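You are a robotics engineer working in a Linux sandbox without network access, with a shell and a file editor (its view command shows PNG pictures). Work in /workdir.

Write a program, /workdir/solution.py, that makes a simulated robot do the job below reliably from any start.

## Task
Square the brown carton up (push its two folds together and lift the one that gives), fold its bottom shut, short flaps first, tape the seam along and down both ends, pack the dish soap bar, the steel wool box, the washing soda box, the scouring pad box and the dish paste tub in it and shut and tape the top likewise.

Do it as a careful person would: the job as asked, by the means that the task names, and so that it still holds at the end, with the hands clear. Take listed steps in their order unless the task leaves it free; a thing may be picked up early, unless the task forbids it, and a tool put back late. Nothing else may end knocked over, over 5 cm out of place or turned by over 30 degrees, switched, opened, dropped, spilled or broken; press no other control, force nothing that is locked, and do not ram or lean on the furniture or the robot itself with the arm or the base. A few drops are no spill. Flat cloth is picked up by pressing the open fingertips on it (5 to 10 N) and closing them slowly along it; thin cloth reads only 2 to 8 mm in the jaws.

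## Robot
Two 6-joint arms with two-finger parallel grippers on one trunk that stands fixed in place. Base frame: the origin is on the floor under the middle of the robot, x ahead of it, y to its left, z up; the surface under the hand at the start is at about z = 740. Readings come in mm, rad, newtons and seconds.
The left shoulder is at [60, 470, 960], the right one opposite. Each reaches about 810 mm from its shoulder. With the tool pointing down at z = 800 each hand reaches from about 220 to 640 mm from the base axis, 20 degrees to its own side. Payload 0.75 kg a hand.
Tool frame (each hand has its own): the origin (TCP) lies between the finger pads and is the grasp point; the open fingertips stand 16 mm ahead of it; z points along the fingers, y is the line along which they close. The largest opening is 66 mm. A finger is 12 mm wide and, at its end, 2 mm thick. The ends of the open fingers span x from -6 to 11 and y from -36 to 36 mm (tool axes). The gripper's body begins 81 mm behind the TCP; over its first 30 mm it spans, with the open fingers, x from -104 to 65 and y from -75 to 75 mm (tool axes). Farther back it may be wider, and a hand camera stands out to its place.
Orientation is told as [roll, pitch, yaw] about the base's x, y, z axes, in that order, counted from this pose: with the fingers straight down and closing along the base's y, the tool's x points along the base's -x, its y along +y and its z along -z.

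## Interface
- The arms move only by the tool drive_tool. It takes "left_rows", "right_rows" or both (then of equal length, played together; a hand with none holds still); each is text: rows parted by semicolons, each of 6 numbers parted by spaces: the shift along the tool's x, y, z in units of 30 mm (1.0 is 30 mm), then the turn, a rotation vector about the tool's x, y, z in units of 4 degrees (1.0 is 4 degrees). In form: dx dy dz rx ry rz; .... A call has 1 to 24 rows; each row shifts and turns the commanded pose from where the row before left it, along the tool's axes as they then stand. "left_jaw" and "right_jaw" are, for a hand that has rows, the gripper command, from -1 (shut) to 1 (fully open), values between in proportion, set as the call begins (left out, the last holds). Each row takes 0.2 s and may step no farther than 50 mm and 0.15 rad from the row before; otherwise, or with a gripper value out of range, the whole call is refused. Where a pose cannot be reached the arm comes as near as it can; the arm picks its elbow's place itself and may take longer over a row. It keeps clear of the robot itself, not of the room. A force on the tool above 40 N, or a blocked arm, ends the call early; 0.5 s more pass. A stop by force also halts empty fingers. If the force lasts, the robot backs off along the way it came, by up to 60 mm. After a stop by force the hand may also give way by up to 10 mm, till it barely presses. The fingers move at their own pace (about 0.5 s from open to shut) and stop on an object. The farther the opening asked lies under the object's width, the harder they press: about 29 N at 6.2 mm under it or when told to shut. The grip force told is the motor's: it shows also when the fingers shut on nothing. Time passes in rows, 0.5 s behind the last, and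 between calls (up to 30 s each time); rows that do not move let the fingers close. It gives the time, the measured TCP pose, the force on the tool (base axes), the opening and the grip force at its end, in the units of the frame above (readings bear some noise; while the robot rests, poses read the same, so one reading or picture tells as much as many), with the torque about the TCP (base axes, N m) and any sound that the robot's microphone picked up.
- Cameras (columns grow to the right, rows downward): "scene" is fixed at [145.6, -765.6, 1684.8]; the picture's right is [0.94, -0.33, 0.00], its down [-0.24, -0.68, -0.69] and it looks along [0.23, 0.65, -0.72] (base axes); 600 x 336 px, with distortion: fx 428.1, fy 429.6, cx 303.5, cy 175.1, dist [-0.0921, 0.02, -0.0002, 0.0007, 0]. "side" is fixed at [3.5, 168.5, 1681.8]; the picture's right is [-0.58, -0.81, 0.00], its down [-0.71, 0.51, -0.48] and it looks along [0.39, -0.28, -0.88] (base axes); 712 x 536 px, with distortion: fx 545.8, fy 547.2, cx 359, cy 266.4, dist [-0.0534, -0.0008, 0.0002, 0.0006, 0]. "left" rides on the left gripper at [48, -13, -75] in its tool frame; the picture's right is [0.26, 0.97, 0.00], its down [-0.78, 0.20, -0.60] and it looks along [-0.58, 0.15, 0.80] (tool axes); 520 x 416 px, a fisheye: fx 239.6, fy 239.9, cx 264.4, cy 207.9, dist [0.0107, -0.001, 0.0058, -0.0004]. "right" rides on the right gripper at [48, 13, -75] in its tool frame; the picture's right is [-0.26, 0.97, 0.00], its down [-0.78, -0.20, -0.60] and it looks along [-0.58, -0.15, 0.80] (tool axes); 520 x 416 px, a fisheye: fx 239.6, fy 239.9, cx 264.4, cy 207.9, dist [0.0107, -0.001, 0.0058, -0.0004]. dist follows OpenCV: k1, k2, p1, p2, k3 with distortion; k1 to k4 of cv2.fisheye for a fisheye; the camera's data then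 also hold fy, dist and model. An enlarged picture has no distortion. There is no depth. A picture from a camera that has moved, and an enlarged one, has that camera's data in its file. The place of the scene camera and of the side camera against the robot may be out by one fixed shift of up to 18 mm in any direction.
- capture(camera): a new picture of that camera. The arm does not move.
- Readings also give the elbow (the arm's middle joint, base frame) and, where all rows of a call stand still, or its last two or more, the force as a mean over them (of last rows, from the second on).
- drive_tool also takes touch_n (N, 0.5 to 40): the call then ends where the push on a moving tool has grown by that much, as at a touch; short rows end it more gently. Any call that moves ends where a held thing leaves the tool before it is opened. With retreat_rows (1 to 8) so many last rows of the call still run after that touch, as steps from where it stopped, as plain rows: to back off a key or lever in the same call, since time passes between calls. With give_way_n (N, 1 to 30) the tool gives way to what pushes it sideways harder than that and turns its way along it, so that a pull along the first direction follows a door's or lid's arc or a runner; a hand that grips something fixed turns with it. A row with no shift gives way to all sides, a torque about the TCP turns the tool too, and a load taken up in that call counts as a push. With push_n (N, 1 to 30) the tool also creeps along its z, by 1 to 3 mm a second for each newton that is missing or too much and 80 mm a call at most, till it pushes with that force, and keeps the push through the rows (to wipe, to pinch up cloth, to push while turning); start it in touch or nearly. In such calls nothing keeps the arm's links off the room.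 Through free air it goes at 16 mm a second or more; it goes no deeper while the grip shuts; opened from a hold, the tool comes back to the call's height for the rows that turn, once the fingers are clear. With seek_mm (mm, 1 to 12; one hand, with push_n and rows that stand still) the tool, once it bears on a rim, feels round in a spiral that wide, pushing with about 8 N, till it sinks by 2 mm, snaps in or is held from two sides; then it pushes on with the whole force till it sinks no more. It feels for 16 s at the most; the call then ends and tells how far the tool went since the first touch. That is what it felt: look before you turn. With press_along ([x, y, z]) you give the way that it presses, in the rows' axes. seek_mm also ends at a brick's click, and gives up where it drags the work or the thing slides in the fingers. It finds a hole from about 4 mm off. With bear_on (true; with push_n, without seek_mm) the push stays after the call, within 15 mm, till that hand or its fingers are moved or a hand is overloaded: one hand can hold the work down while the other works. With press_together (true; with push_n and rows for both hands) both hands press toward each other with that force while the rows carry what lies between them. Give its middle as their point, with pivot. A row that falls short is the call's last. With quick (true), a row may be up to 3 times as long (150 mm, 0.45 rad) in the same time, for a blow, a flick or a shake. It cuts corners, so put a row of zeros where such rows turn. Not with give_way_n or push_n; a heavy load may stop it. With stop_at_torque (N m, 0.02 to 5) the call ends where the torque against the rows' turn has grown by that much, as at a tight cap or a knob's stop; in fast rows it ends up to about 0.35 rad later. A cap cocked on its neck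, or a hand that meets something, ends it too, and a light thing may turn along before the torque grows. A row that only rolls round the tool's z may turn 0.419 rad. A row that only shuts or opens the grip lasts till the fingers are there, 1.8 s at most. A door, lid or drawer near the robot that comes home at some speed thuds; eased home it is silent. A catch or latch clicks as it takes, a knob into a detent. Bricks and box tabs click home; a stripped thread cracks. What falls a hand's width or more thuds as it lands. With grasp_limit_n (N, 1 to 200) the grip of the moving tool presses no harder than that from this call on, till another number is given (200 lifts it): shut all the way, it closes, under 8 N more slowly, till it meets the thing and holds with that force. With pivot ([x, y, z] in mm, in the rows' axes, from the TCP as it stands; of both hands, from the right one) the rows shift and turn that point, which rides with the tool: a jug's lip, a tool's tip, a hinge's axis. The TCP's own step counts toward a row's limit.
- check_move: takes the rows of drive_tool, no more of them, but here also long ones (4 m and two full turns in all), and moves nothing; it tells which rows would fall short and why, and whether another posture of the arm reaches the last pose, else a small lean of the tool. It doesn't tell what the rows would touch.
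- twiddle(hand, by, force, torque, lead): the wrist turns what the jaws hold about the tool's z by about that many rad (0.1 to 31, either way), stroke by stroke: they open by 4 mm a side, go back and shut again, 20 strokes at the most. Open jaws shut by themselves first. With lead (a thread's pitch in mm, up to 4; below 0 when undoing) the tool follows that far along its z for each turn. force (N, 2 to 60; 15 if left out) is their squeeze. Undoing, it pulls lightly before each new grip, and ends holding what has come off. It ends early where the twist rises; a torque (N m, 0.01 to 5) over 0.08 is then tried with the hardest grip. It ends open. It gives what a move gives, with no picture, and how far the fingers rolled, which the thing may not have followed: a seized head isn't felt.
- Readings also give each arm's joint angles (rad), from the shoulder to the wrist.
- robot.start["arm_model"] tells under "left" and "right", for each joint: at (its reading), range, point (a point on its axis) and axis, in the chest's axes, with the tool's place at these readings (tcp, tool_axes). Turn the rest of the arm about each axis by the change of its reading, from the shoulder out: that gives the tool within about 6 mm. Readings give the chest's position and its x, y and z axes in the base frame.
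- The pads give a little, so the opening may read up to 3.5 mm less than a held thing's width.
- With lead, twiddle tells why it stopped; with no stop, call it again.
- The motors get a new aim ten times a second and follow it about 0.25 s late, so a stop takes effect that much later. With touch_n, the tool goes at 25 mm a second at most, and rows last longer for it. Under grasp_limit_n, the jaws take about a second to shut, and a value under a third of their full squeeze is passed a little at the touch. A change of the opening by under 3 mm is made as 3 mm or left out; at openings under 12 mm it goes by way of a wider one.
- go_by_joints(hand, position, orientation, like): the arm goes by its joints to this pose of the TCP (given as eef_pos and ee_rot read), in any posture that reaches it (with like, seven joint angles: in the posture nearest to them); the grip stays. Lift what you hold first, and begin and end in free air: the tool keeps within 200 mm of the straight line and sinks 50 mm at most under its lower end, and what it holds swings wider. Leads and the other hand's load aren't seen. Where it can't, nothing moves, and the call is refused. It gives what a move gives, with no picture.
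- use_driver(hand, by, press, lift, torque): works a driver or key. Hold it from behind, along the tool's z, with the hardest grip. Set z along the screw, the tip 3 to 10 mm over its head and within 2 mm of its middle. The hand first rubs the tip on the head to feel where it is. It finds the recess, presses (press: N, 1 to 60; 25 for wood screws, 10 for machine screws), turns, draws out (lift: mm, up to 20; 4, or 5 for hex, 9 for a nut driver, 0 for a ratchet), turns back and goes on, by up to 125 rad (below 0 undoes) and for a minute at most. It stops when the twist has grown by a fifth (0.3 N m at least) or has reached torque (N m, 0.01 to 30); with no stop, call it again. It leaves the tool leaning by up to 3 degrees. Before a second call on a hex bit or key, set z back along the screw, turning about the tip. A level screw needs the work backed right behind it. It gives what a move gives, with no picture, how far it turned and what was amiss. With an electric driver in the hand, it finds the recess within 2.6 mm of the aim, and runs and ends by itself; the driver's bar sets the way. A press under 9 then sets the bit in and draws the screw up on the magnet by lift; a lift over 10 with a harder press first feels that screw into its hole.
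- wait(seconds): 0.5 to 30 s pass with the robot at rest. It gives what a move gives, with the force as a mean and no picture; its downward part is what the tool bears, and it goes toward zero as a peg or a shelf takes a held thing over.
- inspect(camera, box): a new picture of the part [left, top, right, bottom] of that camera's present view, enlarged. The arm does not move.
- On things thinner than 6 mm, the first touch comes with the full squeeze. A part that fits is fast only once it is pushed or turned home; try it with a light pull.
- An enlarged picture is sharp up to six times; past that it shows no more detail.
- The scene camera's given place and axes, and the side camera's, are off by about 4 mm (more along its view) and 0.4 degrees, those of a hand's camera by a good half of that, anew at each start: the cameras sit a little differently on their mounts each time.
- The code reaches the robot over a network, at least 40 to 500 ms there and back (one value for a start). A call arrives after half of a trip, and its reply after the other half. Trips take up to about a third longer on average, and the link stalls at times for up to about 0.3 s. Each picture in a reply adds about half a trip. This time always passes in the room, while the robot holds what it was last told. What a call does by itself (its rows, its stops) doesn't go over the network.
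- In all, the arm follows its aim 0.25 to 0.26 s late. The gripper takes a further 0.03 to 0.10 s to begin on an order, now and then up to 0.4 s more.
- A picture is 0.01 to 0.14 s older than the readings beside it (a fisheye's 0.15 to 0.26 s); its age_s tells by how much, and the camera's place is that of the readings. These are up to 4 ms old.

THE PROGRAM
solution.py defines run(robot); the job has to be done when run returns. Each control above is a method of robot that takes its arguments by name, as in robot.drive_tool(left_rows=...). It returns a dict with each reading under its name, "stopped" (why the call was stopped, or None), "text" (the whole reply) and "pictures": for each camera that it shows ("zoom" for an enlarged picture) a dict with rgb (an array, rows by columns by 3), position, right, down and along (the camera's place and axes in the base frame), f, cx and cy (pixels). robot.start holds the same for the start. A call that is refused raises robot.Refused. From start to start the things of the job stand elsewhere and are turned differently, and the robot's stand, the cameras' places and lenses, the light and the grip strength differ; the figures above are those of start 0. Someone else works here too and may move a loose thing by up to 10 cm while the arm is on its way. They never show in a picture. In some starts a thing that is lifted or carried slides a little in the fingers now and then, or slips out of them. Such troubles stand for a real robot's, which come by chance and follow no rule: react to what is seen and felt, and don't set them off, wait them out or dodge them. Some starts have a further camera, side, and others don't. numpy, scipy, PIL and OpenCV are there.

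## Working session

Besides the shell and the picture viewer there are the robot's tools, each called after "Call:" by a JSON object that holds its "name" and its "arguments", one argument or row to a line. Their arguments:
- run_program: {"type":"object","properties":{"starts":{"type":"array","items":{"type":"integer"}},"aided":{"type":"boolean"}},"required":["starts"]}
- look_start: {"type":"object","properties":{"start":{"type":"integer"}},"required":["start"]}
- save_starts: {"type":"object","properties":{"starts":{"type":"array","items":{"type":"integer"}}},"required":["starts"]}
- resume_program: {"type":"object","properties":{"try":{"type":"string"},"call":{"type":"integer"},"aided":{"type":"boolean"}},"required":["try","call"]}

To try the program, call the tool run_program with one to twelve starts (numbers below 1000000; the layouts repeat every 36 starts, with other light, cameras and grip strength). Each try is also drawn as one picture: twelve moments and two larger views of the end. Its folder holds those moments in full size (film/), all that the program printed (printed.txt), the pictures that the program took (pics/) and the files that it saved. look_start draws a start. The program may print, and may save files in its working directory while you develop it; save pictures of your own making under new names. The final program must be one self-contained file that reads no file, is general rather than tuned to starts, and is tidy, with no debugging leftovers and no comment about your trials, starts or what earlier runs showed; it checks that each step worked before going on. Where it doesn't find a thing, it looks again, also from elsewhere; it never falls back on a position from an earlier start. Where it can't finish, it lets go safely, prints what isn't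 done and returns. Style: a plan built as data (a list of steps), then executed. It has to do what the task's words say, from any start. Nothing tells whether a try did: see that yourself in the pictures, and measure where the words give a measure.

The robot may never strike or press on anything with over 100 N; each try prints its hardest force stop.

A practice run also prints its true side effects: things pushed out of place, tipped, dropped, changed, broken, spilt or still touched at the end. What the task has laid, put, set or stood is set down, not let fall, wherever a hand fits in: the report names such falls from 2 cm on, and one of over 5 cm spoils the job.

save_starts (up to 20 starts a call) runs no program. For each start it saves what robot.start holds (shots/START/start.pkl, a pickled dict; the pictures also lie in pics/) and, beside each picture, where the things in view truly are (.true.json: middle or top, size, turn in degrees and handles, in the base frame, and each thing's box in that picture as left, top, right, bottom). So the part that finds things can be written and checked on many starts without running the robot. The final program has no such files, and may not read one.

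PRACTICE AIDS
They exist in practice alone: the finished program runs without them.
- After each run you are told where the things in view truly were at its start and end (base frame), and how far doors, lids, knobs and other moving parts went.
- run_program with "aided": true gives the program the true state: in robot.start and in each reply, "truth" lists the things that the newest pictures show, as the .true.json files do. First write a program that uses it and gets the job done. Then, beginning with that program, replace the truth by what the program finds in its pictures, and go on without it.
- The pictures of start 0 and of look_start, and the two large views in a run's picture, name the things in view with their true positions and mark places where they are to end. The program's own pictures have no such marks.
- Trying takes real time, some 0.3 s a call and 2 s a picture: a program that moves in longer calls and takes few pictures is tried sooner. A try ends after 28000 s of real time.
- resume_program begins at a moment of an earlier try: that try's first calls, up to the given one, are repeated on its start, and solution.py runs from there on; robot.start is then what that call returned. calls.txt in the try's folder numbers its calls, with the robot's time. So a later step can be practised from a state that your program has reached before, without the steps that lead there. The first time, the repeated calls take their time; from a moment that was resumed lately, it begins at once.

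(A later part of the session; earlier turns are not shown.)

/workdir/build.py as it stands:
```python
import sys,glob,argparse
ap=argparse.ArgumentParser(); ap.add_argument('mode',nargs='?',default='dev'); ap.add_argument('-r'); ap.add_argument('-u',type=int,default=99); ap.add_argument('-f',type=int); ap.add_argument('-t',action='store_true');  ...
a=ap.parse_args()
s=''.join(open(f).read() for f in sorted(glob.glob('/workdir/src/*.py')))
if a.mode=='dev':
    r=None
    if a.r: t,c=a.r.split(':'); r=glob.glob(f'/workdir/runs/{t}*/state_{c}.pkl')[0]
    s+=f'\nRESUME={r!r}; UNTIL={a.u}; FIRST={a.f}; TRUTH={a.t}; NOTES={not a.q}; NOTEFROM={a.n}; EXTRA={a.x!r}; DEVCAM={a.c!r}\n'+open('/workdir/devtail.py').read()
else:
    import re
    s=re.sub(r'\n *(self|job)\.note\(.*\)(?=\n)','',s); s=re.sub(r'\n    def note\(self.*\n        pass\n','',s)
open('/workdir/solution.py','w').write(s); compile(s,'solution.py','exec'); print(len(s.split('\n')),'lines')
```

```bash
cd /workdir && wc -l src/* build.py devtail.py
```

```text
  118 src/a_geometry.py
   97 src/b_arms.py
  186 src/c_rig.py
  152 src/d_shapes.py
  164 src/e_views.py
   80 src/f_calibrate.py
  150 src/g_eyes.py
  321 src/m_job.py
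  237 src/n_gun.py
   97 src/o_pack.py
   31 src/z_plan.py
   12 build.py
  108 devtail.py
 1753 total
```

Call:
{"name": "resume_program", "arguments": {
  "try": "065_start20",
  "call": 160,
  "aided": true
}}

```text
start 20: the program ran to its end; ended at 451 s after 66 calls; force stops 2, the hardest at 40 N; side effects: ct box back bottom is still touched; picture: runs/067_start20/film.png
truly, at the start (base frame, mm): brown carton middle [441.0, 70.0, 742.0], turned -90.0 degrees; dish soap bar middle [344.0, -255.0, 755.0], turned -88.0 degrees; brown carton inside top [396.0, 70.0, 813.0], turned -90.0 degrees; steel wool box middle [425.0, -255.0, 760.0], turned -92.0 degrees; washing soda box middle [506.0, -255.0, 758.0], turned -89.0 degrees; scouring pad box middle [587.0, -255.0, 759.0], turned -91.0 degrees; dish paste tub middle [650.0, -343.0, 759.0], turned -104.0 degrees; brown carton left wall middle [441.0, 100.0, 748.0], turned to 2.0 degrees (shut 90.0, open 0.0); brown carton left bottom flap middle [359.0, 100.0, 748.0], turned to 0.0 degrees (shut 90.0, open 0.0); folded blue t-shirt middle [461.0, -424.0, 770.0], turned -89.0 degrees; brown carton front bottom flap middle [355.0, 70.0, 742.0], turned to 0.0 degrees (shut 90.0, open 0.0); folded cream t-shirt middle [467.0, -419.0, 750.0], turned -91.0 degrees; brown carton left top flap middle [523.0, 100.0, 748.0], turned to 0.0 degrees (shut 90.0, open 0.0); brown carton front top flap middle [527.0, 70.0, 742.0], turned to 0.0 degrees (shut 90.0, open 0.0); brown carton back wall middle [441.0, -70.0, 751.0], turned to 178.0 degrees (shut 90.0, open 0.0); brown carton back bottom flap middle [355.0, -70.0, 751.0], turned to 0.0 degrees (shut 90.0, open 0.0)
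truly, at the end (base frame, mm): brown carton middle [388.0, 216.0, 968.0], turned -74.0 degrees; dish soap bar middle [344.0, -255.0, 755.0], turned -88.0 degrees; brown carton inside top [366.0, 245.0, 1044.0], turned -74.0 degrees; steel wool box middle [425.0, -255.0, 760.0], turned -92.0 degrees; washing soda box middle [506.0, -255.0, 758.0], turned -89.0 degrees; scouring pad box middle [587.0, -255.0, 759.0], turned -91.0 degrees; dish paste tub middle [650.0, -343.0, 759.0], turned -104.0 degrees; brown carton back bottom flap middle [372.0, 256.0, 1079.0], turned to 89.8 degrees (shut 90.0, open 0.0); brown carton left bottom flap middle [348.0, 299.0, 1017.0], turned to 89.9 degrees (shut 90.0, open 0.0); brown carton back wall middle [428.0, 278.0, 1091.0], turned to 92.7 degrees (shut 90.0, open 0.0); brown carton front bottom flap middle [351.0, 228.0, 1015.0], turned to 90.2 degrees (shut 90.0, open 0.0); brown carton right bottom flap middle [382.0, 185.0, 1074.0], turned to 89.9 degrees (shut 90.0, open 0.0); brown carton left wall middle [383.0, 336.0, 987.0], turned to 87.3 degrees (shut 90.0, open 0.0); brown carton right wall middle [434.0, 158.0, 1071.0], turned to 87.3 degrees (shut 90.0, open 0.0); brown carton back top flap middle [509.0, 286.0, 1060.0], turned to 0.7 degrees (shut 90.0, open 0.0); brown carton left top flap middle [460.0, 343.0, 958.0], turned to 1.3 degrees (shut 90.0, open 0.0)
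truly, parts that move: brown carton left wall turns from 90 (shut) to 0 (open) degrees: 2 at the start, 2 to 87.3 on the way, 87.3 at the end; brown carton left bottom flap turns from 90 (shut) to 0 (open) degrees: 0 at the start, 0 to 106 on the way, 89.9 at the end; brown carton front bottom flap turns from 90 (shut) to 0 (open) degrees: 0 at the start, 0 to 90.8 on the way, 90.2 at the end; brown carton left top flap turns from 90 (shut) to 0 (open) degrees: 0 at the start, 0 to 2.5 on the way, 1.3 at the end; brown carton front top flap turns from 90 (shut) to 0 (open) degrees: 0 at the start, 0 to 0 on the way, 0 at the end; brown carton back wall turns from 90 (shut) to 0 (open) degrees: 178 at the start, 92.7 to 178 on the way, 92.7 at the end; brown carton back bottom flap turns from 90 (shut) to 0 (open) degrees: 0 at the start, 0 to 90.4 on the way, 89.8 at the end; brown carton right bottom flap turns from 90 (shut) to 0 (open) degrees: 94.3 at the start, 89.9 to 94.3 on the way, 89.9 at the end
TROUBLE in 11 turn the carton over : the standing carton was not found
```

View /workdir/runs/067_start20/film.png

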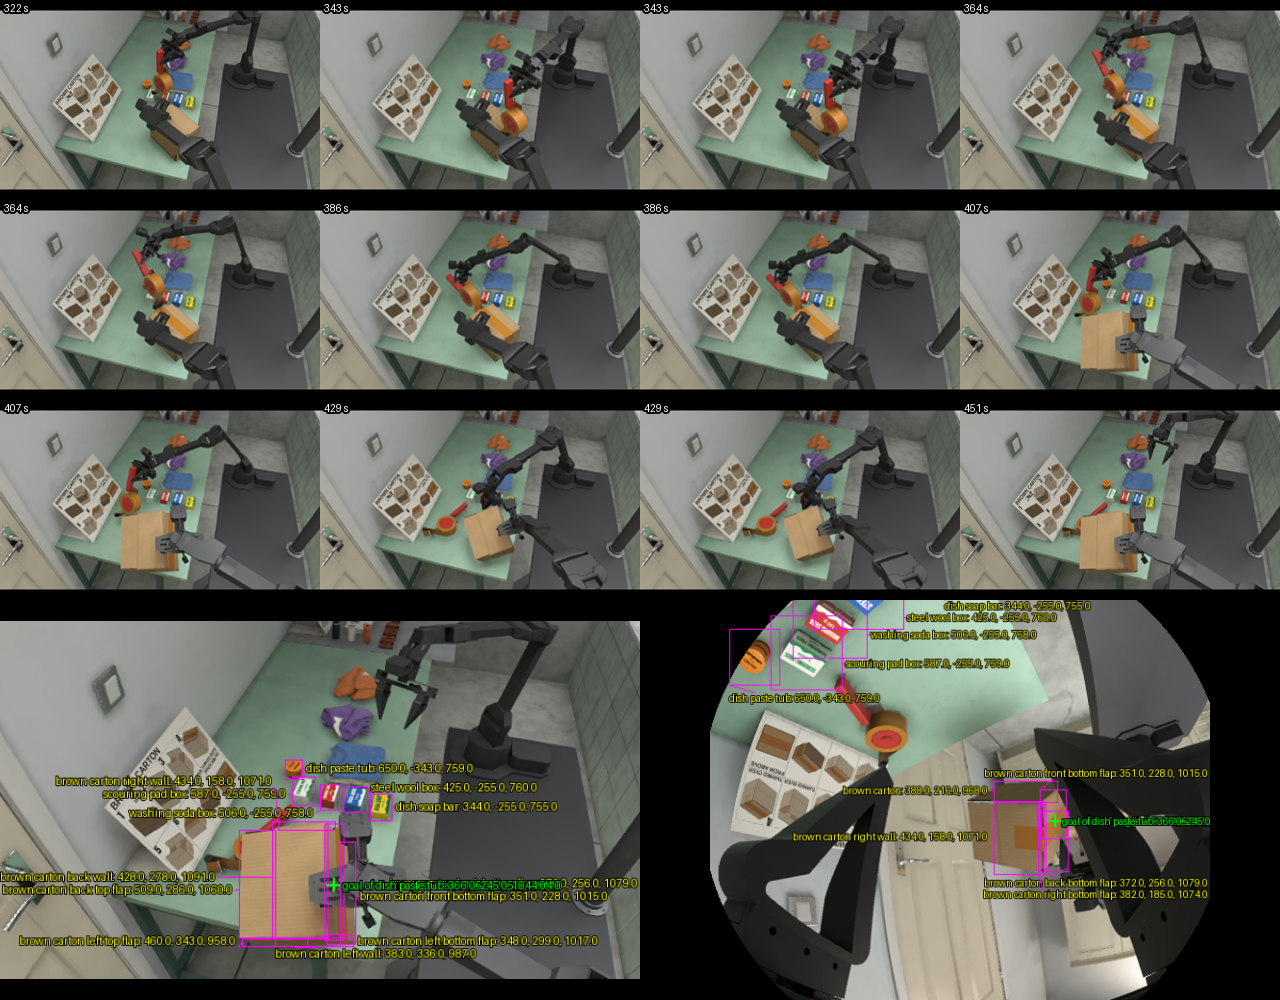

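```bash
cd /workdir && cat runs/067_start20/log.txt | cut -c1-260; ls runs/067_start20 runs/067_start20/pics
```

```text
#164 roll -108 -55: l[420.8   6.6 910.8] d[ 0.1 -1.1 -3.1] F[ 2. -2. 25.] r[ 304.5  115.8 1083. ] d[ 5.3 -0.4 -2.7] F[-1. 13. -5.] Kb=89 Fb=91 Lb=106 Rb=94 box[387.5  35.5 861. ] 145
      rigid[-95.7   3.6 -57.2] lean 3 F[-8.6  9.8 -4.7] M[ -9.5  71.9 -13. ] w22.5
  [165] heard: rip, rip
#166 roll -108 -15: l[420.8   6.6 910.8] d[ 0.1 -1.1 -3.1] F[ 2. -1. 26.] r[ 306.9  115.1 1125. ] d[ 7.6 -1.  -0.7] F[-3.  5. -8.] Kb=89 Fb=91 Lb=106 Rb=94 box[387.5  35.5 861. ] 145
      rigid[-91.5   4.2 -15. ] lean 3 F[-5.5  1.8 -8.1] M[ 8.3 81.7 17. ] w22.8
  [167] heard: rip
#168 roll -85 14: l[420.7   6.6 910.7] d[-0.  -1.1 -3.2] F[ 0. -1. 25.] r[ 335.8   92.3 1150.1] d[ 2.5  2.1 -4.8] F[0. 5. 1.] Kb=90 Fb=91 Lb=106 Rb=94 box[387.5  35.5 861. ] 145
      rigid[-74.8   2.9   9.1] lean 8 F[-3.   3.9  0.6] M[32.8 -0.2  9. ] w21.6
  [169] heard: rip, rip
#170 roll -30 14: l[420.7   6.6 910.7] d[-0.  -1.1 -3.2] F[ 1. -1. 25.] r[ 379.8   57.  1150.2] d[ 2.7  0.2 -4.6] F[4. 9. 4.] Kb=90 Fb=91 Lb=106 Rb=94 box[387.5  35.5 861. ] 145
      rigid[-19.8  -0.1   9.3] lean 8 F[-2.  10.   4.3] M[-6.6 -6.2 -2. ] w21.6
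  [172] heard: rip, rip, rip
  [173] heard: rip, rip, rip
  [174] heard: rip
#175 roll 112 14: l[401.5  86.7 911.4] d[-0.9  1.5 -2.5] F[-6.  6. 28.] r[ 598.3 -112.6 1101.6] d[ 4.5 -4.8 -7.9] F[-11.  -3.  -6.] Kb=90 Fb=90 Lb=95 Rb=93 Kt=3 box[387.5  35.5 861. ] 145
      rigid[130.4  -2.4  -2.3] lean 41 F[-6.8 -9.1 -6.5] M[  1.7 -50.2 -12. ] w21.6
#177 roll 135 10: l[401.5  86.7 911.4] d[-0.8  1.5 -2.5] F[-5.  6. 28.] r[ 645.9 -147.  1072.3] d[-0.3  0.4  7.9] F[-13.  -2.  -5.] Kb=90 Fb=90 Lb=95 Rb=93 Kt=3 box[387.5  35.5 861. ] 145
      rigid[134.1   2.8  18.6] lean 60 F[-8.8 -9.3 -5.2] M[ -5.2 -59.2 -11. ] w21.6
  [178] heard: rip
#179 roll 108 -10: l[401.4  86.6 911.4] d[-0.9  1.4 -2.5] F[-6.  6. 29.] r[ 659.6 -158.9  927.2] d[  2.7  -3.5 -39.4] F[ 28.  -3. -16.] Kb=90 Fb=90 Lb=95 Rb=93 Kt=3 box[387.5  35.5 861. ] 145
      rigid[108.8   1.5 -35.9] lean 85 F[ 23.8  14.7 -15.9] M[  1.4 -89.4   9. ] w22.2
#181 roll 108 -58: l[401.5  86.6 911.4] d[-0.8  1.4 -2.5] F[-6.  6. 29.] r[ 657.3 -153.   919.3] d[0.7 2.5 0.6] F[-7. -6.  0.] Kb=90 Fb=90 Lb=95 Rb=93 Kt=3 box[387.5  35.5 861. ] 145
      rigid[107.4   2.8 -58.5] lean 82 F[-2.  -8.7  0.1] M[-17.2 -89.7 -14. ] w22.5
  [182] stopped in row 14 (right hand): the force on the tool passed its limit at 40 N (the readings are from after the stop); the commanded pose is now the measured one
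#183 roll 104 -10: l[401.7  86.2 911.8] d[0. 0. 0.] F[-0.  0.  1.] r[ 659.4 -157.4  915.6] d[0. 0. 0.] F[-10.  -2.  -2.] Kb=90 Fb=90 Lb=95 Rb=93 Kt=3 box[387.5  34.5 861. ] 145
      rigid[109.   -1.4 -51.6] lean 84 F[-6.9 -8.  -1.8] M[ -2.3 -43.2 -17. ] w22.5
#185 roll 104 -58: l[400.8  86.  912. ] d[-0.9 -0.3  0.3] F[-3.  3.  3.] r[ 653.8 -150.6  924.7] d[0.3 2.4 5.7] F[19. -2. -8.] Kb=90 Fb=90 Lb=95 Rb=93 box[386.5  35.  861. ] 145
      rigid[101.5   3.4 -47.6] lean 83 F[16.1 10.1 -8.4] M[ -14.4 -100.1  -17. ] w23.4
  [186] stopped in row 16 (right hand): the force on the tool passed its limit at 40 N (the readings are from after the stop); the commanded pose is now the measured one
#187 roll 100 -10: l[400.5  86.  912.1] d[0. 0. 0.] F[ 3. -0.  2.] r[ 657.5 -152.7  925.4] d[0. 0. 0.] F[-11.  -2.  -2.] Kb=90 Fb=90 Lb=95 Rb=93 box[386.  35. 861.] 145
      rigid[103.3  -0.2 -36.2] lean 86 F[-8.  -8.2 -2. ] M[ -3.9 -44.4 -20. ] w23.7
#189 roll 100 -58: l[400.3  86.1 912.1] d[-0.2  0.  -0. ] F[0. 1. 3.] r[ 652.3 -148.2  926. ] d[2.1 2.4 7. ] F[20. -2. -8.] Kb=90 Fb=90 Lb=95 Rb=93 box[386.  35. 861.] 145
      rigid[ 98.8   4.1 -45.6] lean 83 F[17.3 10.  -8.3] M[-10.4 -97.1  -8. ] w23.7
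  [191] heard: snap
#192 roll 200 -20: l[400.   85.9 911.9] d[-0.5 -0.1 -0.2] F[2. 0. 1.] r[ 594.9 -110.1 1124.3] d[ 3.4 -4.3  7.7] F[ 3.  1. -7.] Kb=90 Fb=90 Lb=95 Rb=93 box[386.  35. 861.] 145
      rigid[197.4   1.6 -10.5] lean 22 F[ 1.8  3.  -7.3] M[ -8.3 -13.9  20. ] w22.8
#194 roll 225 10: l[400.   85.9 911.9] d[-0.5 -0.1 -0.2] F[ 0.  0. -0.] r[ 584.9 -101.9 1163.4] d[ 5.  -5.  12.2] F[ 3.  0. -7.] Kb=90 Fb=90 Lb=95 Rb=93 box[386.  35. 861.] 145
      rigid[227.    3.4  22.5] lean 11 F[ 2.5  1.9 -7.2] M[  0.9 -14.4   2. ] w21.9
== 9 tape the bottom done at call 196 t=403
#198 tilted: r[ 640.8  -67.8 1029.8] d[ 3.8 -3.6 17.6] F[-10.  -5.  -2.] Kb=90 Fb=90 Lb=94 Rb=93 box[ 406.  243. 1030.] 106 tilt34
#200 standing: r[645.9 -58.1 983.5] d[ 4.7 -3.  15.7] F[-11.  -5.  -2.] Kb=90 Fb=90 Lb=94 Rb=93 box[ 406.   243.5 1030. ] 106 tilt34
#202 leaning: r[626.7 -96.9 965.6] d[ 4.6 -1.2 29.4] F[8. 4. 1.] Kb=90 Fb=90 Lb=94 Rb=93 box[ 405.   243.5 1030. ] 106 tilt34
#205 lying: r[624.9 -94.3 781.6] d[ 3.   1.3 13.5] F[-7. -5.  2.] Kb=90 Fb=90 Lb=93 Rb=93 box[ 405.   243.5 1030.5] 106 tilt34
   eyes #209 tape gun: [654.75, 15.69, 65.06] 0.99 120
== 10 lay the tape gun down done at call 209 t=424
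   eyes #216 standing carton: [403.37, 51.09, 77.32, 89.73, 90.0, 90.0, 90.0] 0.04 16
   eyes #216 standing carton: [491.38, -10.99, 106.51, 90.09, 90.0, 89.91, 90.0] 0.2 80
   eyes #226 standing carton: [411.18, 24.28, 77.37, 90.04, 90.0, 90.0, 90.22] 0.04 32
   eyes #226 standing carton: [456.14, 37.24, 97.57, 90.42, 90.0, 91.41, 90.14] 0.11 97
TROUBLE in 11 turn the carton over : the standing carton was not found
runs/067_start20:
164_n_roll_-108_-55.png
166_n_roll_-108_-15.png
168_n_roll_-85_14.png
170_n_roll_-30_14.png
175_n_roll_112_14.png
177_n_roll_135_10.png
179_n_roll_108_-10.png
181_n_roll_108_-58.png
183_n_roll_104_-10.png
185_n_roll_104_-58.png
187_n_roll_100_-10.png
189_n_roll_100_-58.png
192_n_roll_200_-20.png
194_n_roll_225_10.png
198_n_tilted.png
200_n_standing.png
202_n_leaning.png
205_n_lying.png
calls.txt
film
film.png
log.txt
pics
printed.txt
seen.pkl
solution.py
state_196.pkl
state_209.pkl

runs/067_start20/pics:
192_zoom.json
192_zoom.png
196_zoom.json
196_zoom.png
198_zoom.json
198_zoom.png
201_zoom.json
201_zoom.png
203_zoom.json
203_zoom.png
209_zoom.json
209_zoom.png
211_zoom.json
211_zoom.png
213_zoom.json
213_zoom.png
215_zoom.json
215_zoom.png
217_zoom.json
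217_zoom.png
219_zoom.json
219_zoom.png
222_zoom.json
222_zoom.png
224_zoom.json
224_zoom.png
227_zoom.json
227_zoom.png
229_zoom.json
229_zoom.png
234_zoom.json
234_zoom.png
236_zoom.json
236_zoom.png
238_zoom.json
238_zoom.png
241_zoom.json
241_zoom.png
245_right.json
245_right.png
252_left.json
252_left.png
253_right.json
253_right.png
255_left.json
255_left.png
257_left.json
257_left.png
260_right.json
260_right.png
262_right.json
262_right.png
```

```bash
cd /workdir && cat src/a_geometry.py src/b_arms.py src/c_rig.py
```

```text
"""Square up a flat carton, tape its bottom, pack five things in it and tape its top."""
import cv2
import numpy as np

# ---------------------------------------------------------------- geometry

X, Y, Z = np.eye(3)
TABLE = 740.0
HANDS = ("left", "right")
SIDES = {"left": 1, "right": -1}


class Trouble(Exception):
    """A step cannot go on."""


def vec(*values):
    return np.array(values, float)


def unit(v):
    return np.asarray(v, float) / np.linalg.norm(v)


def capped(v, length):
    return v * min(1, length / (np.linalg.norm(v) + 1e-9))


def sin(degrees):
    return np.sin(np.radians(degrees))


def cos(degrees):
    return np.cos(np.radians(degrees))


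def wrap(degrees, period=360):
    return (degrees + period / 2) % period - period / 2


def heading(degrees):
    return vec(cos(degrees), sin(degrees), 0)


def bearing(v):
    return np.degrees(np.arctan2(v[1], v[0]))


def at_height(p, z):
    return vec(p[0], p[1], z)


def rot_exp(v):
    return cv2.Rodrigues(np.asarray(v, float))[0]


def rot_log(R):
    v = vec(R[2, 1] - R[1, 2], R[0, 2] - R[2, 0], R[1, 0] - R[0, 1]) / 2
    s, c = np.linalg.norm(v), (np.trace(R) - 1) / 2
    if s < 1e-6:
        return v if c > 0 else cv2.Rodrigues(R)[0].ravel()
    return v * np.arctan2(s, c) / s


def turn(axis, degrees):
    return rot_exp(unit(axis) * np.radians(degrees))


def about_y(a):
    c, s = np.cos(a), np.sin(a)
    return np.array([[c, 0, s], [0, 1, 0], [-s, 0, c]])


def about_z(a):
    c, s = np.cos(a), np.sin(a)
    return np.array([[c, -s, 0], [s, c, 0], [0, 0, 1]])


def tool_frame(fingers, closing):
    """The hand's axes, given the way its fingers point and the line along which they close."""
    z = unit(fingers)
    y = unit(closing - z * (closing @ z))
    return np.c_[np.cross(y, z), y, z]


def pointing(azimuth, dip):
    """An upright hand whose fingers point toward the azimuth, dipped below the level."""
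    return tool_frame(heading(azimuth) * cos(dip) - Z * sin(dip), heading(azimuth + 90))


def on_edge(azimuth, dip, side=1):
    """The same hand rolled a quarter turn, so that the flat of a fingertip is what touches."""
    return pointing(azimuth, dip) @ about_z(side * np.pi / 2)


class Spot:
    """A place on the table with a heading; s runs along the heading and t to its left."""

    def __init__(self, centre, yaw):
        self.centre, self.yaw = at_height(centre, 0), yaw
        self.along, self.across = heading(yaw), heading(yaw + 90)

    def at(self, s, t, z):
        return self.centre + s * self.along + t * self.across + z * Z

    def place(self, points):
        return self.centre + points @ np.array([self.along, self.across, Z])

    def local(self, point):
        return (point - self.centre) @ np.c_[self.along, self.across, Z]

    def toward(self, other, share):
        return Spot(self.centre + share * (other.centre - self.centre), self.yaw + share * wrap(other.yaw - self.yaw))

    def near(self, other, mm, degrees):
        return np.linalg.norm(self.centre - other.centre) < mm and abs(wrap(self.yaw - other.yaw)) < degrees


# ---------------------------------------------------------------- arms

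TIP = vec(3, 0, 16)                                    # fingertips in the tool frame
JOINT_STIFFNESS = vec(150, 200, 350, 55, 150, 20)      # N m / rad
JOINT_LAG = vec(2.5, 8, 7, 1, 4, 2) / 1000             # rad lost to friction
SHOULDER_LIFT = vec(0, 1, 0, 0, 0, 0)                  # the joint that carries the arm's weight
NO_PUSH = np.zeros(6)
HAND_DOWN = np.diag([-1.0, 1, -1])
WRIST_BENT = vec(0, 0, 0, 0, 1, 0)                     # picks the usual one of the two wrist postures


class Arm:
    """Kinematics of one arm, and what it was last told."""

    def __init__(self, name, start):
        model = start["arm_model"][name]
        used = [0, 1, 3, 4, 5, 6]
        points = np.array(model["point"])[used]
        self.name = name
        self.shoulder = points[1] + start["chest position"]
        self.limits = np.array(model["range"])[used]
        self.upper = np.linalg.norm(points[2] - points[1])
        self.fore = np.linalg.norm(points[4] - points[2])
        self.hand = np.linalg.norm(np.array(model["tcp"]) - points[4])
        self.crank = np.arcsin(59.6 / self.upper)      # the upper arm is cranked forward
        self.signs = vec(-1, 1, 1, -1, 1, -1) if name == "left" else np.ones(6)   # the left arm counts mirrored
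        self.set_errors(np.zeros(17))
        self.trim = np.zeros(6)
        self.way = np.zeros(6)                         # the way each joint last moved
        self.push = NO_PUSH
        self.told = self.aim_q = None

    def set_errors(self, errors):
        """How the real arm departs from its drawing: in its joints, at its base and in its camera's seat."""
        self.errors, self.offset, self.base_shift, self.seat_shift = errors, errors[:6], errors[8:11], errors[14:]
        self.base_tilt, self.seat_turn = rot_exp([*errors[6:8], 0]), rot_exp(errors[11:14])

    def true_pose(self, q):
        """Where the tool truly is at these motor angles."""
        p, R = self.forward(q + self.offset)
        return self.shoulder + self.base_shift + self.base_tilt @ (p - self.shoulder), self.base_tilt @ R

    def true_angles(self, p, R, near=WRIST_BENT):
        """The motor angles that truly bring the tool to the pose."""
        p = self.shoulder + (p - self.shoulder - self.base_shift) @ self.base_tilt
        return self.inverse(p, self.base_tilt.T @ R, near) - self.offset

    def chain(self, q):
        base = about_z(q[0])
        upper = base @ about_y(q[1] + self.crank)
        fore = base @ about_y(q[1] + q[2])
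        rolled = fore @ about_z(q[3])
        R = rolled @ about_y(q[4]) @ about_z(q[5])
        elbow = self.shoulder + self.upper * upper[:, 2]
        wrist = elbow + self.fore * fore[:, 2]
        points = [self.shoulder, self.shoulder, elbow, wrist, wrist, wrist]
        axes = [Z, base[:, 1], base[:, 1], fore[:, 2], rolled[:, 1], R[:, 2]]
        return wrist + self.hand * R[:, 2], R, np.array(points), np.array(axes)

    def forward(self, q):
        return self.chain(q)[:2]

    def stretch(self, p, R):
        return np.linalg.norm(p - self.hand * R[:, 2] - self.shoulder)

    def solutions(self, p, R):
        """Both wrist postures that give the pose, whether or not the joints allow them."""
        w = p - self.hand * R[:, 2] - self.shoulder
        span = min(np.linalg.norm(w), self.upper + self.fore - 1e-6)
        bend = np.arccos((span ** 2 - self.upper ** 2 - self.fore ** 2) / (2 * self.upper * self.fore))
        lead = np.arctan2(self.fore * np.sin(bend), self.upper + self.fore * np.cos(bend))
        q0 = np.arctan2(w[1], w[0])
        q1 = np.arctan2(np.hypot(w[0], w[1]), w[2]) - lead - self.crank
        q2 = bend + self.crank
        M = (about_z(q0) @ about_y(q1 + q2)).T @ R
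        pitch = np.arccos(np.clip(M[2, 2], -1, 1))
        return [vec(q0, q1, q2, np.arctan2(s * M[1, 2], s * M[0, 2]), s * pitch,
                    np.arctan2(s * M[2, 1], -s * M[2, 0])) for s in (1, -1)]

    def inverse(self, p, R, near):
        return min(self.solutions(p, R), key=lambda q: abs(q[3] - near[3]) + 3 * abs(q[4] - near[4]))

    def room(self, q):
        """How far (rad) the posture is from the nearest joint limit."""
        return min((q - self.limits[:, 0]).min(), (self.limits[:, 1] - q).min())

    def reaches(self, waypoint, stretch=572):
        p, R = waypoint[:2]
        return self.stretch(p, R) < stretch and self.room(self.true_angles(p, R)) > 0.015

    def command(self, q, way, push):
        """The pose to ask for so that the soft joints come to rest at q while the tool exerts push."""
        p, _, points, axes = self.chain(q)
        torque = np.cross(axes, p - points) @ push[:3] / 1000 + axes @ push[3:]
        load = SHOULDER_LIFT * 1.3e-3 * np.hypot(*(points[4] - self.shoulder)[:2]) / 62
        sag = 1.385 * load - SHOULDER_LIFT * 4.9e-3
        return self.forward(q + (JOINT_LAG + load) * way - sag + self.trim + torque / JOINT_STIFFNESS)


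def wrench(R, point, force):
    """Force and moment at the TCP when a point of the tool exerts the force."""
    return np.r_[force, np.cross(R @ point, force) / 1000]


def way(place, R, force=(0, 0, 0), point=TIP):
    """A waypoint that brings a point of the tool to the place, where it exerts the force."""
    return place - R @ point, R, wrench(R, point, force)


def shifted(waypoint, shift):
    return waypoint[0] + shift, waypoint[1], waypoint[2]


def looking(hand, target, azimuth, dip, distance, roll=0):
    """A waypoint at which the hand's camera sees the target past the open fingers."""
    toward = pointing(azimuth, dip)
    return way(target - distance * toward[:, 2], toward @ about_z(np.radians(roll)) @ about_y(np.radians(12)),
               point=vec(48, -13 * SIDES[hand], -75))


PARKED = {hand: looking(hand, vec(410, 30, 790), -70 * side, 46, 480) for hand, side in SIDES.items()}


class Rig:
    """Both arms, driven through waypoints in true coordinates."""

    def __init__(self, robot):
        self.robot, self.now = robot, robot.start
        self.arms = {hand: Arm(hand, robot.start) for hand in HANDS}
        self.sounds = ""
        for hand in HANDS:
            self.take_over(hand)

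    def call(self, name, **arguments):
        reply = getattr(self.robot, name)(**arguments)
        if "left_eef_pos" in reply:
            self.now = reply
        self.sounds += " ".join(line for line in reply["text"].split("\n") if "heard" in line)
        return reply

    def reading(self, hand):
        roll, pitch, yaw = self.now[hand + "_ee_rot"]
        R = about_z(yaw) @ about_y(pitch) @ rot_exp(X * roll) @ HAND_DOWN
        return vec(*self.now[hand + "_eef_pos"]), R

    def angles(self, hand):
        arm = self.arms[hand]
        return arm.inverse(*self.reading(hand), arm.signs * np.delete(self.now[hand + "_joint angles"], 2))

    def pose(self, hand):
        return self.arms[hand].true_pose(self.angles(hand))

    def tip(self, hand, point=TIP):
        p, R = self.pose(hand)
        return p + R @ point

    def force(self, hand):
        return vec(*self.now[hand + "_force"])

    def opening(self, hand):
        return self.now[hand + "_grip_width"]

    def aim(self, hand):
        arm = self.arms[hand]
        return (*arm.true_pose(arm.aim_q), arm.push)

    def lag(self, hand):
        """How far the fingertips stand from where they were sent."""
        p, R, _ = self.aim(hand)
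        return self.tip(hand) - p - R @ TIP

    def take_over(self, hand):
        """Go on from the measured pose, which is what the robot is holding."""
        arm = self.arms[hand]
        arm.told, arm.aim_q = self.reading(hand), self.angles(hand)
        arm.way, arm.push = np.zeros(6), NO_PUSH

    def leg(self, hand, start, q, goal):
        """The way between two waypoints, as a function of the share done: straight, or by the joints in a wide turn."""
        arm = self.arms[hand]
        spin = rot_log(start[1].T @ goal[1])
        change = arm.true_angles(*goal[:2]) - q

        def at(share):
            p, R = start[0] + (goal[0] - start[0]) * share, start[1] @ rot_exp(spin * share)
            if np.linalg.norm(spin) > 0.7 and 0 < share < 1:
                swung, R = arm.true_pose(q + change * share)
                p = at_height(swung, max(swung[2], p[2]))
            return p, R, start[2] + (goal[2] - start[2]) * share
        return at

    def move(self, left=(), right=(), step=30, spin=7, hold=0, jaws=None, **options):
        """Run the hands through their waypoints together. Tells whether they went all the way."""
        routes = {hand: route for hand, route in zip(HANDS, (left, right)) if len(route)}
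        rows = {hand: [(self.aim(hand), self.arms[hand].aim_q, self.arms[hand].way)] for hand in routes}
        for index in range(max(map(len, routes.values()))):
            count, legs = 1, {}
            for hand, route in routes.items():
                goal, (start, q, _) = route[min(index, len(route) - 1)], rows[hand][-1]
                legs[hand] = self.leg(hand, start, q, goal)
                marks = [legs[hand](share) for share in np.linspace(0, 1, 7)]
                for a, b in zip(marks, marks[1:]):
                    needs = (np.linalg.norm(b[0] - a[0]) / step, np.degrees(np.linalg.norm(rot_log(a[1].T @ b[1]))) / spin,
                             np.linalg.norm(b[2][:3] - a[2][:3]) / 4)
                    count = max(count, int(np.ceil(6 * max(needs) - 1e-6)))
            for hand in routes:
                for k in range(1, count + 1):
                    waypoint, (_, before, trend) = legs[hand](k / count), rows[hand][-1]
                    q = self.arms[hand].true_angles(*waypoint[:2], before)
                    rows[hand].append((waypoint, q, np.clip(trend + (q - before) / 0.005, -1, 1)))
        return self.play({hand: found[1:] + found[-1:] * hold for hand, found in rows.items()}, jaws or {}, options)

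    def play(self, rows, jaws, options):
        total = len(next(iter(rows.values())))
        for part in np.array_split(np.arange(total), -(-total // 24)):
            arguments = dict(options)
            for hand in rows:
                arm, words = self.arms[hand], []
                for index in part:
                    (_, _, arm.push), arm.aim_q, arm.way = rows[hand][index]
                    (p, R), (goal_p, goal_R) = arm.told, arm.command(arm.aim_q, arm.way, arm.push)
                    shift, spin = capped(R.T @ (goal_p - p), 49), capped(rot_log(R.T @ goal_R), 0.148)
                    words.append(" ".join(f"{x:.5f}" for x in np.r_[shift / 30, np.degrees(spin) / 4]))
                    arm.told = p + R @ shift, R @ rot_exp(spin)
                arguments[hand + "_rows"] = ";".join(words)
                if hand in jaws:
                    arguments[hand + "_jaw"] = float(np.clip(jaws[hand] / 33 - 1, -1, 1))
            reply = self.call("drive_tool", **arguments)
            if reply["stopped"] or "out of reach" in reply["text"]:
                self.regain(rows, reply)
                return False
        return True

    def regain(self, hands, reply):
        """After a call that ended early, make the robot hold a pose that is known."""
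        if "now the measured one" in reply["text"]:
            for hand in HANDS:
                self.take_over(hand)
            return
        for hand in hands:
            self.take_over(hand)
            try:
                self.call("go_by_joints", hand=hand, position=list(self.now[hand + "_eef_pos"]),
                          orientation=list(self.now[hand + "_ee_rot"]), like=list(self.now[hand + "_joint angles"]))
            except self.robot.Refused:
                pass

    def go(self, hand, *route, jaw=None, **options):
        return self.move(**{hand: route}, jaws=None if jaw is None else {hand: jaw}, **options)

    def park(self, *hands):
        """Open the hands and bring them to where they are out of the way and see the work."""
        away = [hand for hand in hands or HANDS if np.linalg.norm(self.aim(hand)[0] - PARKED[hand][0]) > 1]
        if away:
            self.move(**{hand: [PARKED[hand]] for hand in away}, jaws=dict.fromkeys(away, 66), step=40, spin=8, hold=2)

    def both(self, *stages, **options):
        """Run both hands through stages, each a function from a hand's side (1 left, -1 right) to its waypoint."""
        return self.move(**{hand: [stage(side) for stage in stages] for hand, side in SIDES.items()}, **options)

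    def shift(self, hand, by, **options):
        return self.go(hand, shifted(self.aim(hand), by), **options)

    def grip(self, hand, width, **options):
        return self.go(hand, self.aim(hand), jaw=width, hold=2, **options)

    def settle(self, *hands, within=1.5):
        """Work off what friction and sag have left of the way, in free air."""
        for _ in range(3):
            rows = {}
            for hand in hands:
                arm = self.arms[hand]
                if np.linalg.norm(self.pose(hand)[0] - self.aim(hand)[0]) > within:
                    error = arm.aim_q - self.angles(hand)
                    large = abs(error) > 0.0015
                    arm.trim = np.clip(arm.trim + error * large * np.where(error * arm.way > 0, 1, 0.5), -0.04, 0.04)
                    rows[hand] = [(self.aim(hand), arm.aim_q, np.where(large, np.sign(error), arm.way))] * 2
            if not rows:
                return
            self.play(rows, {}, {})

    def wait(self, seconds):
        self.call("wait", seconds=seconds)
```

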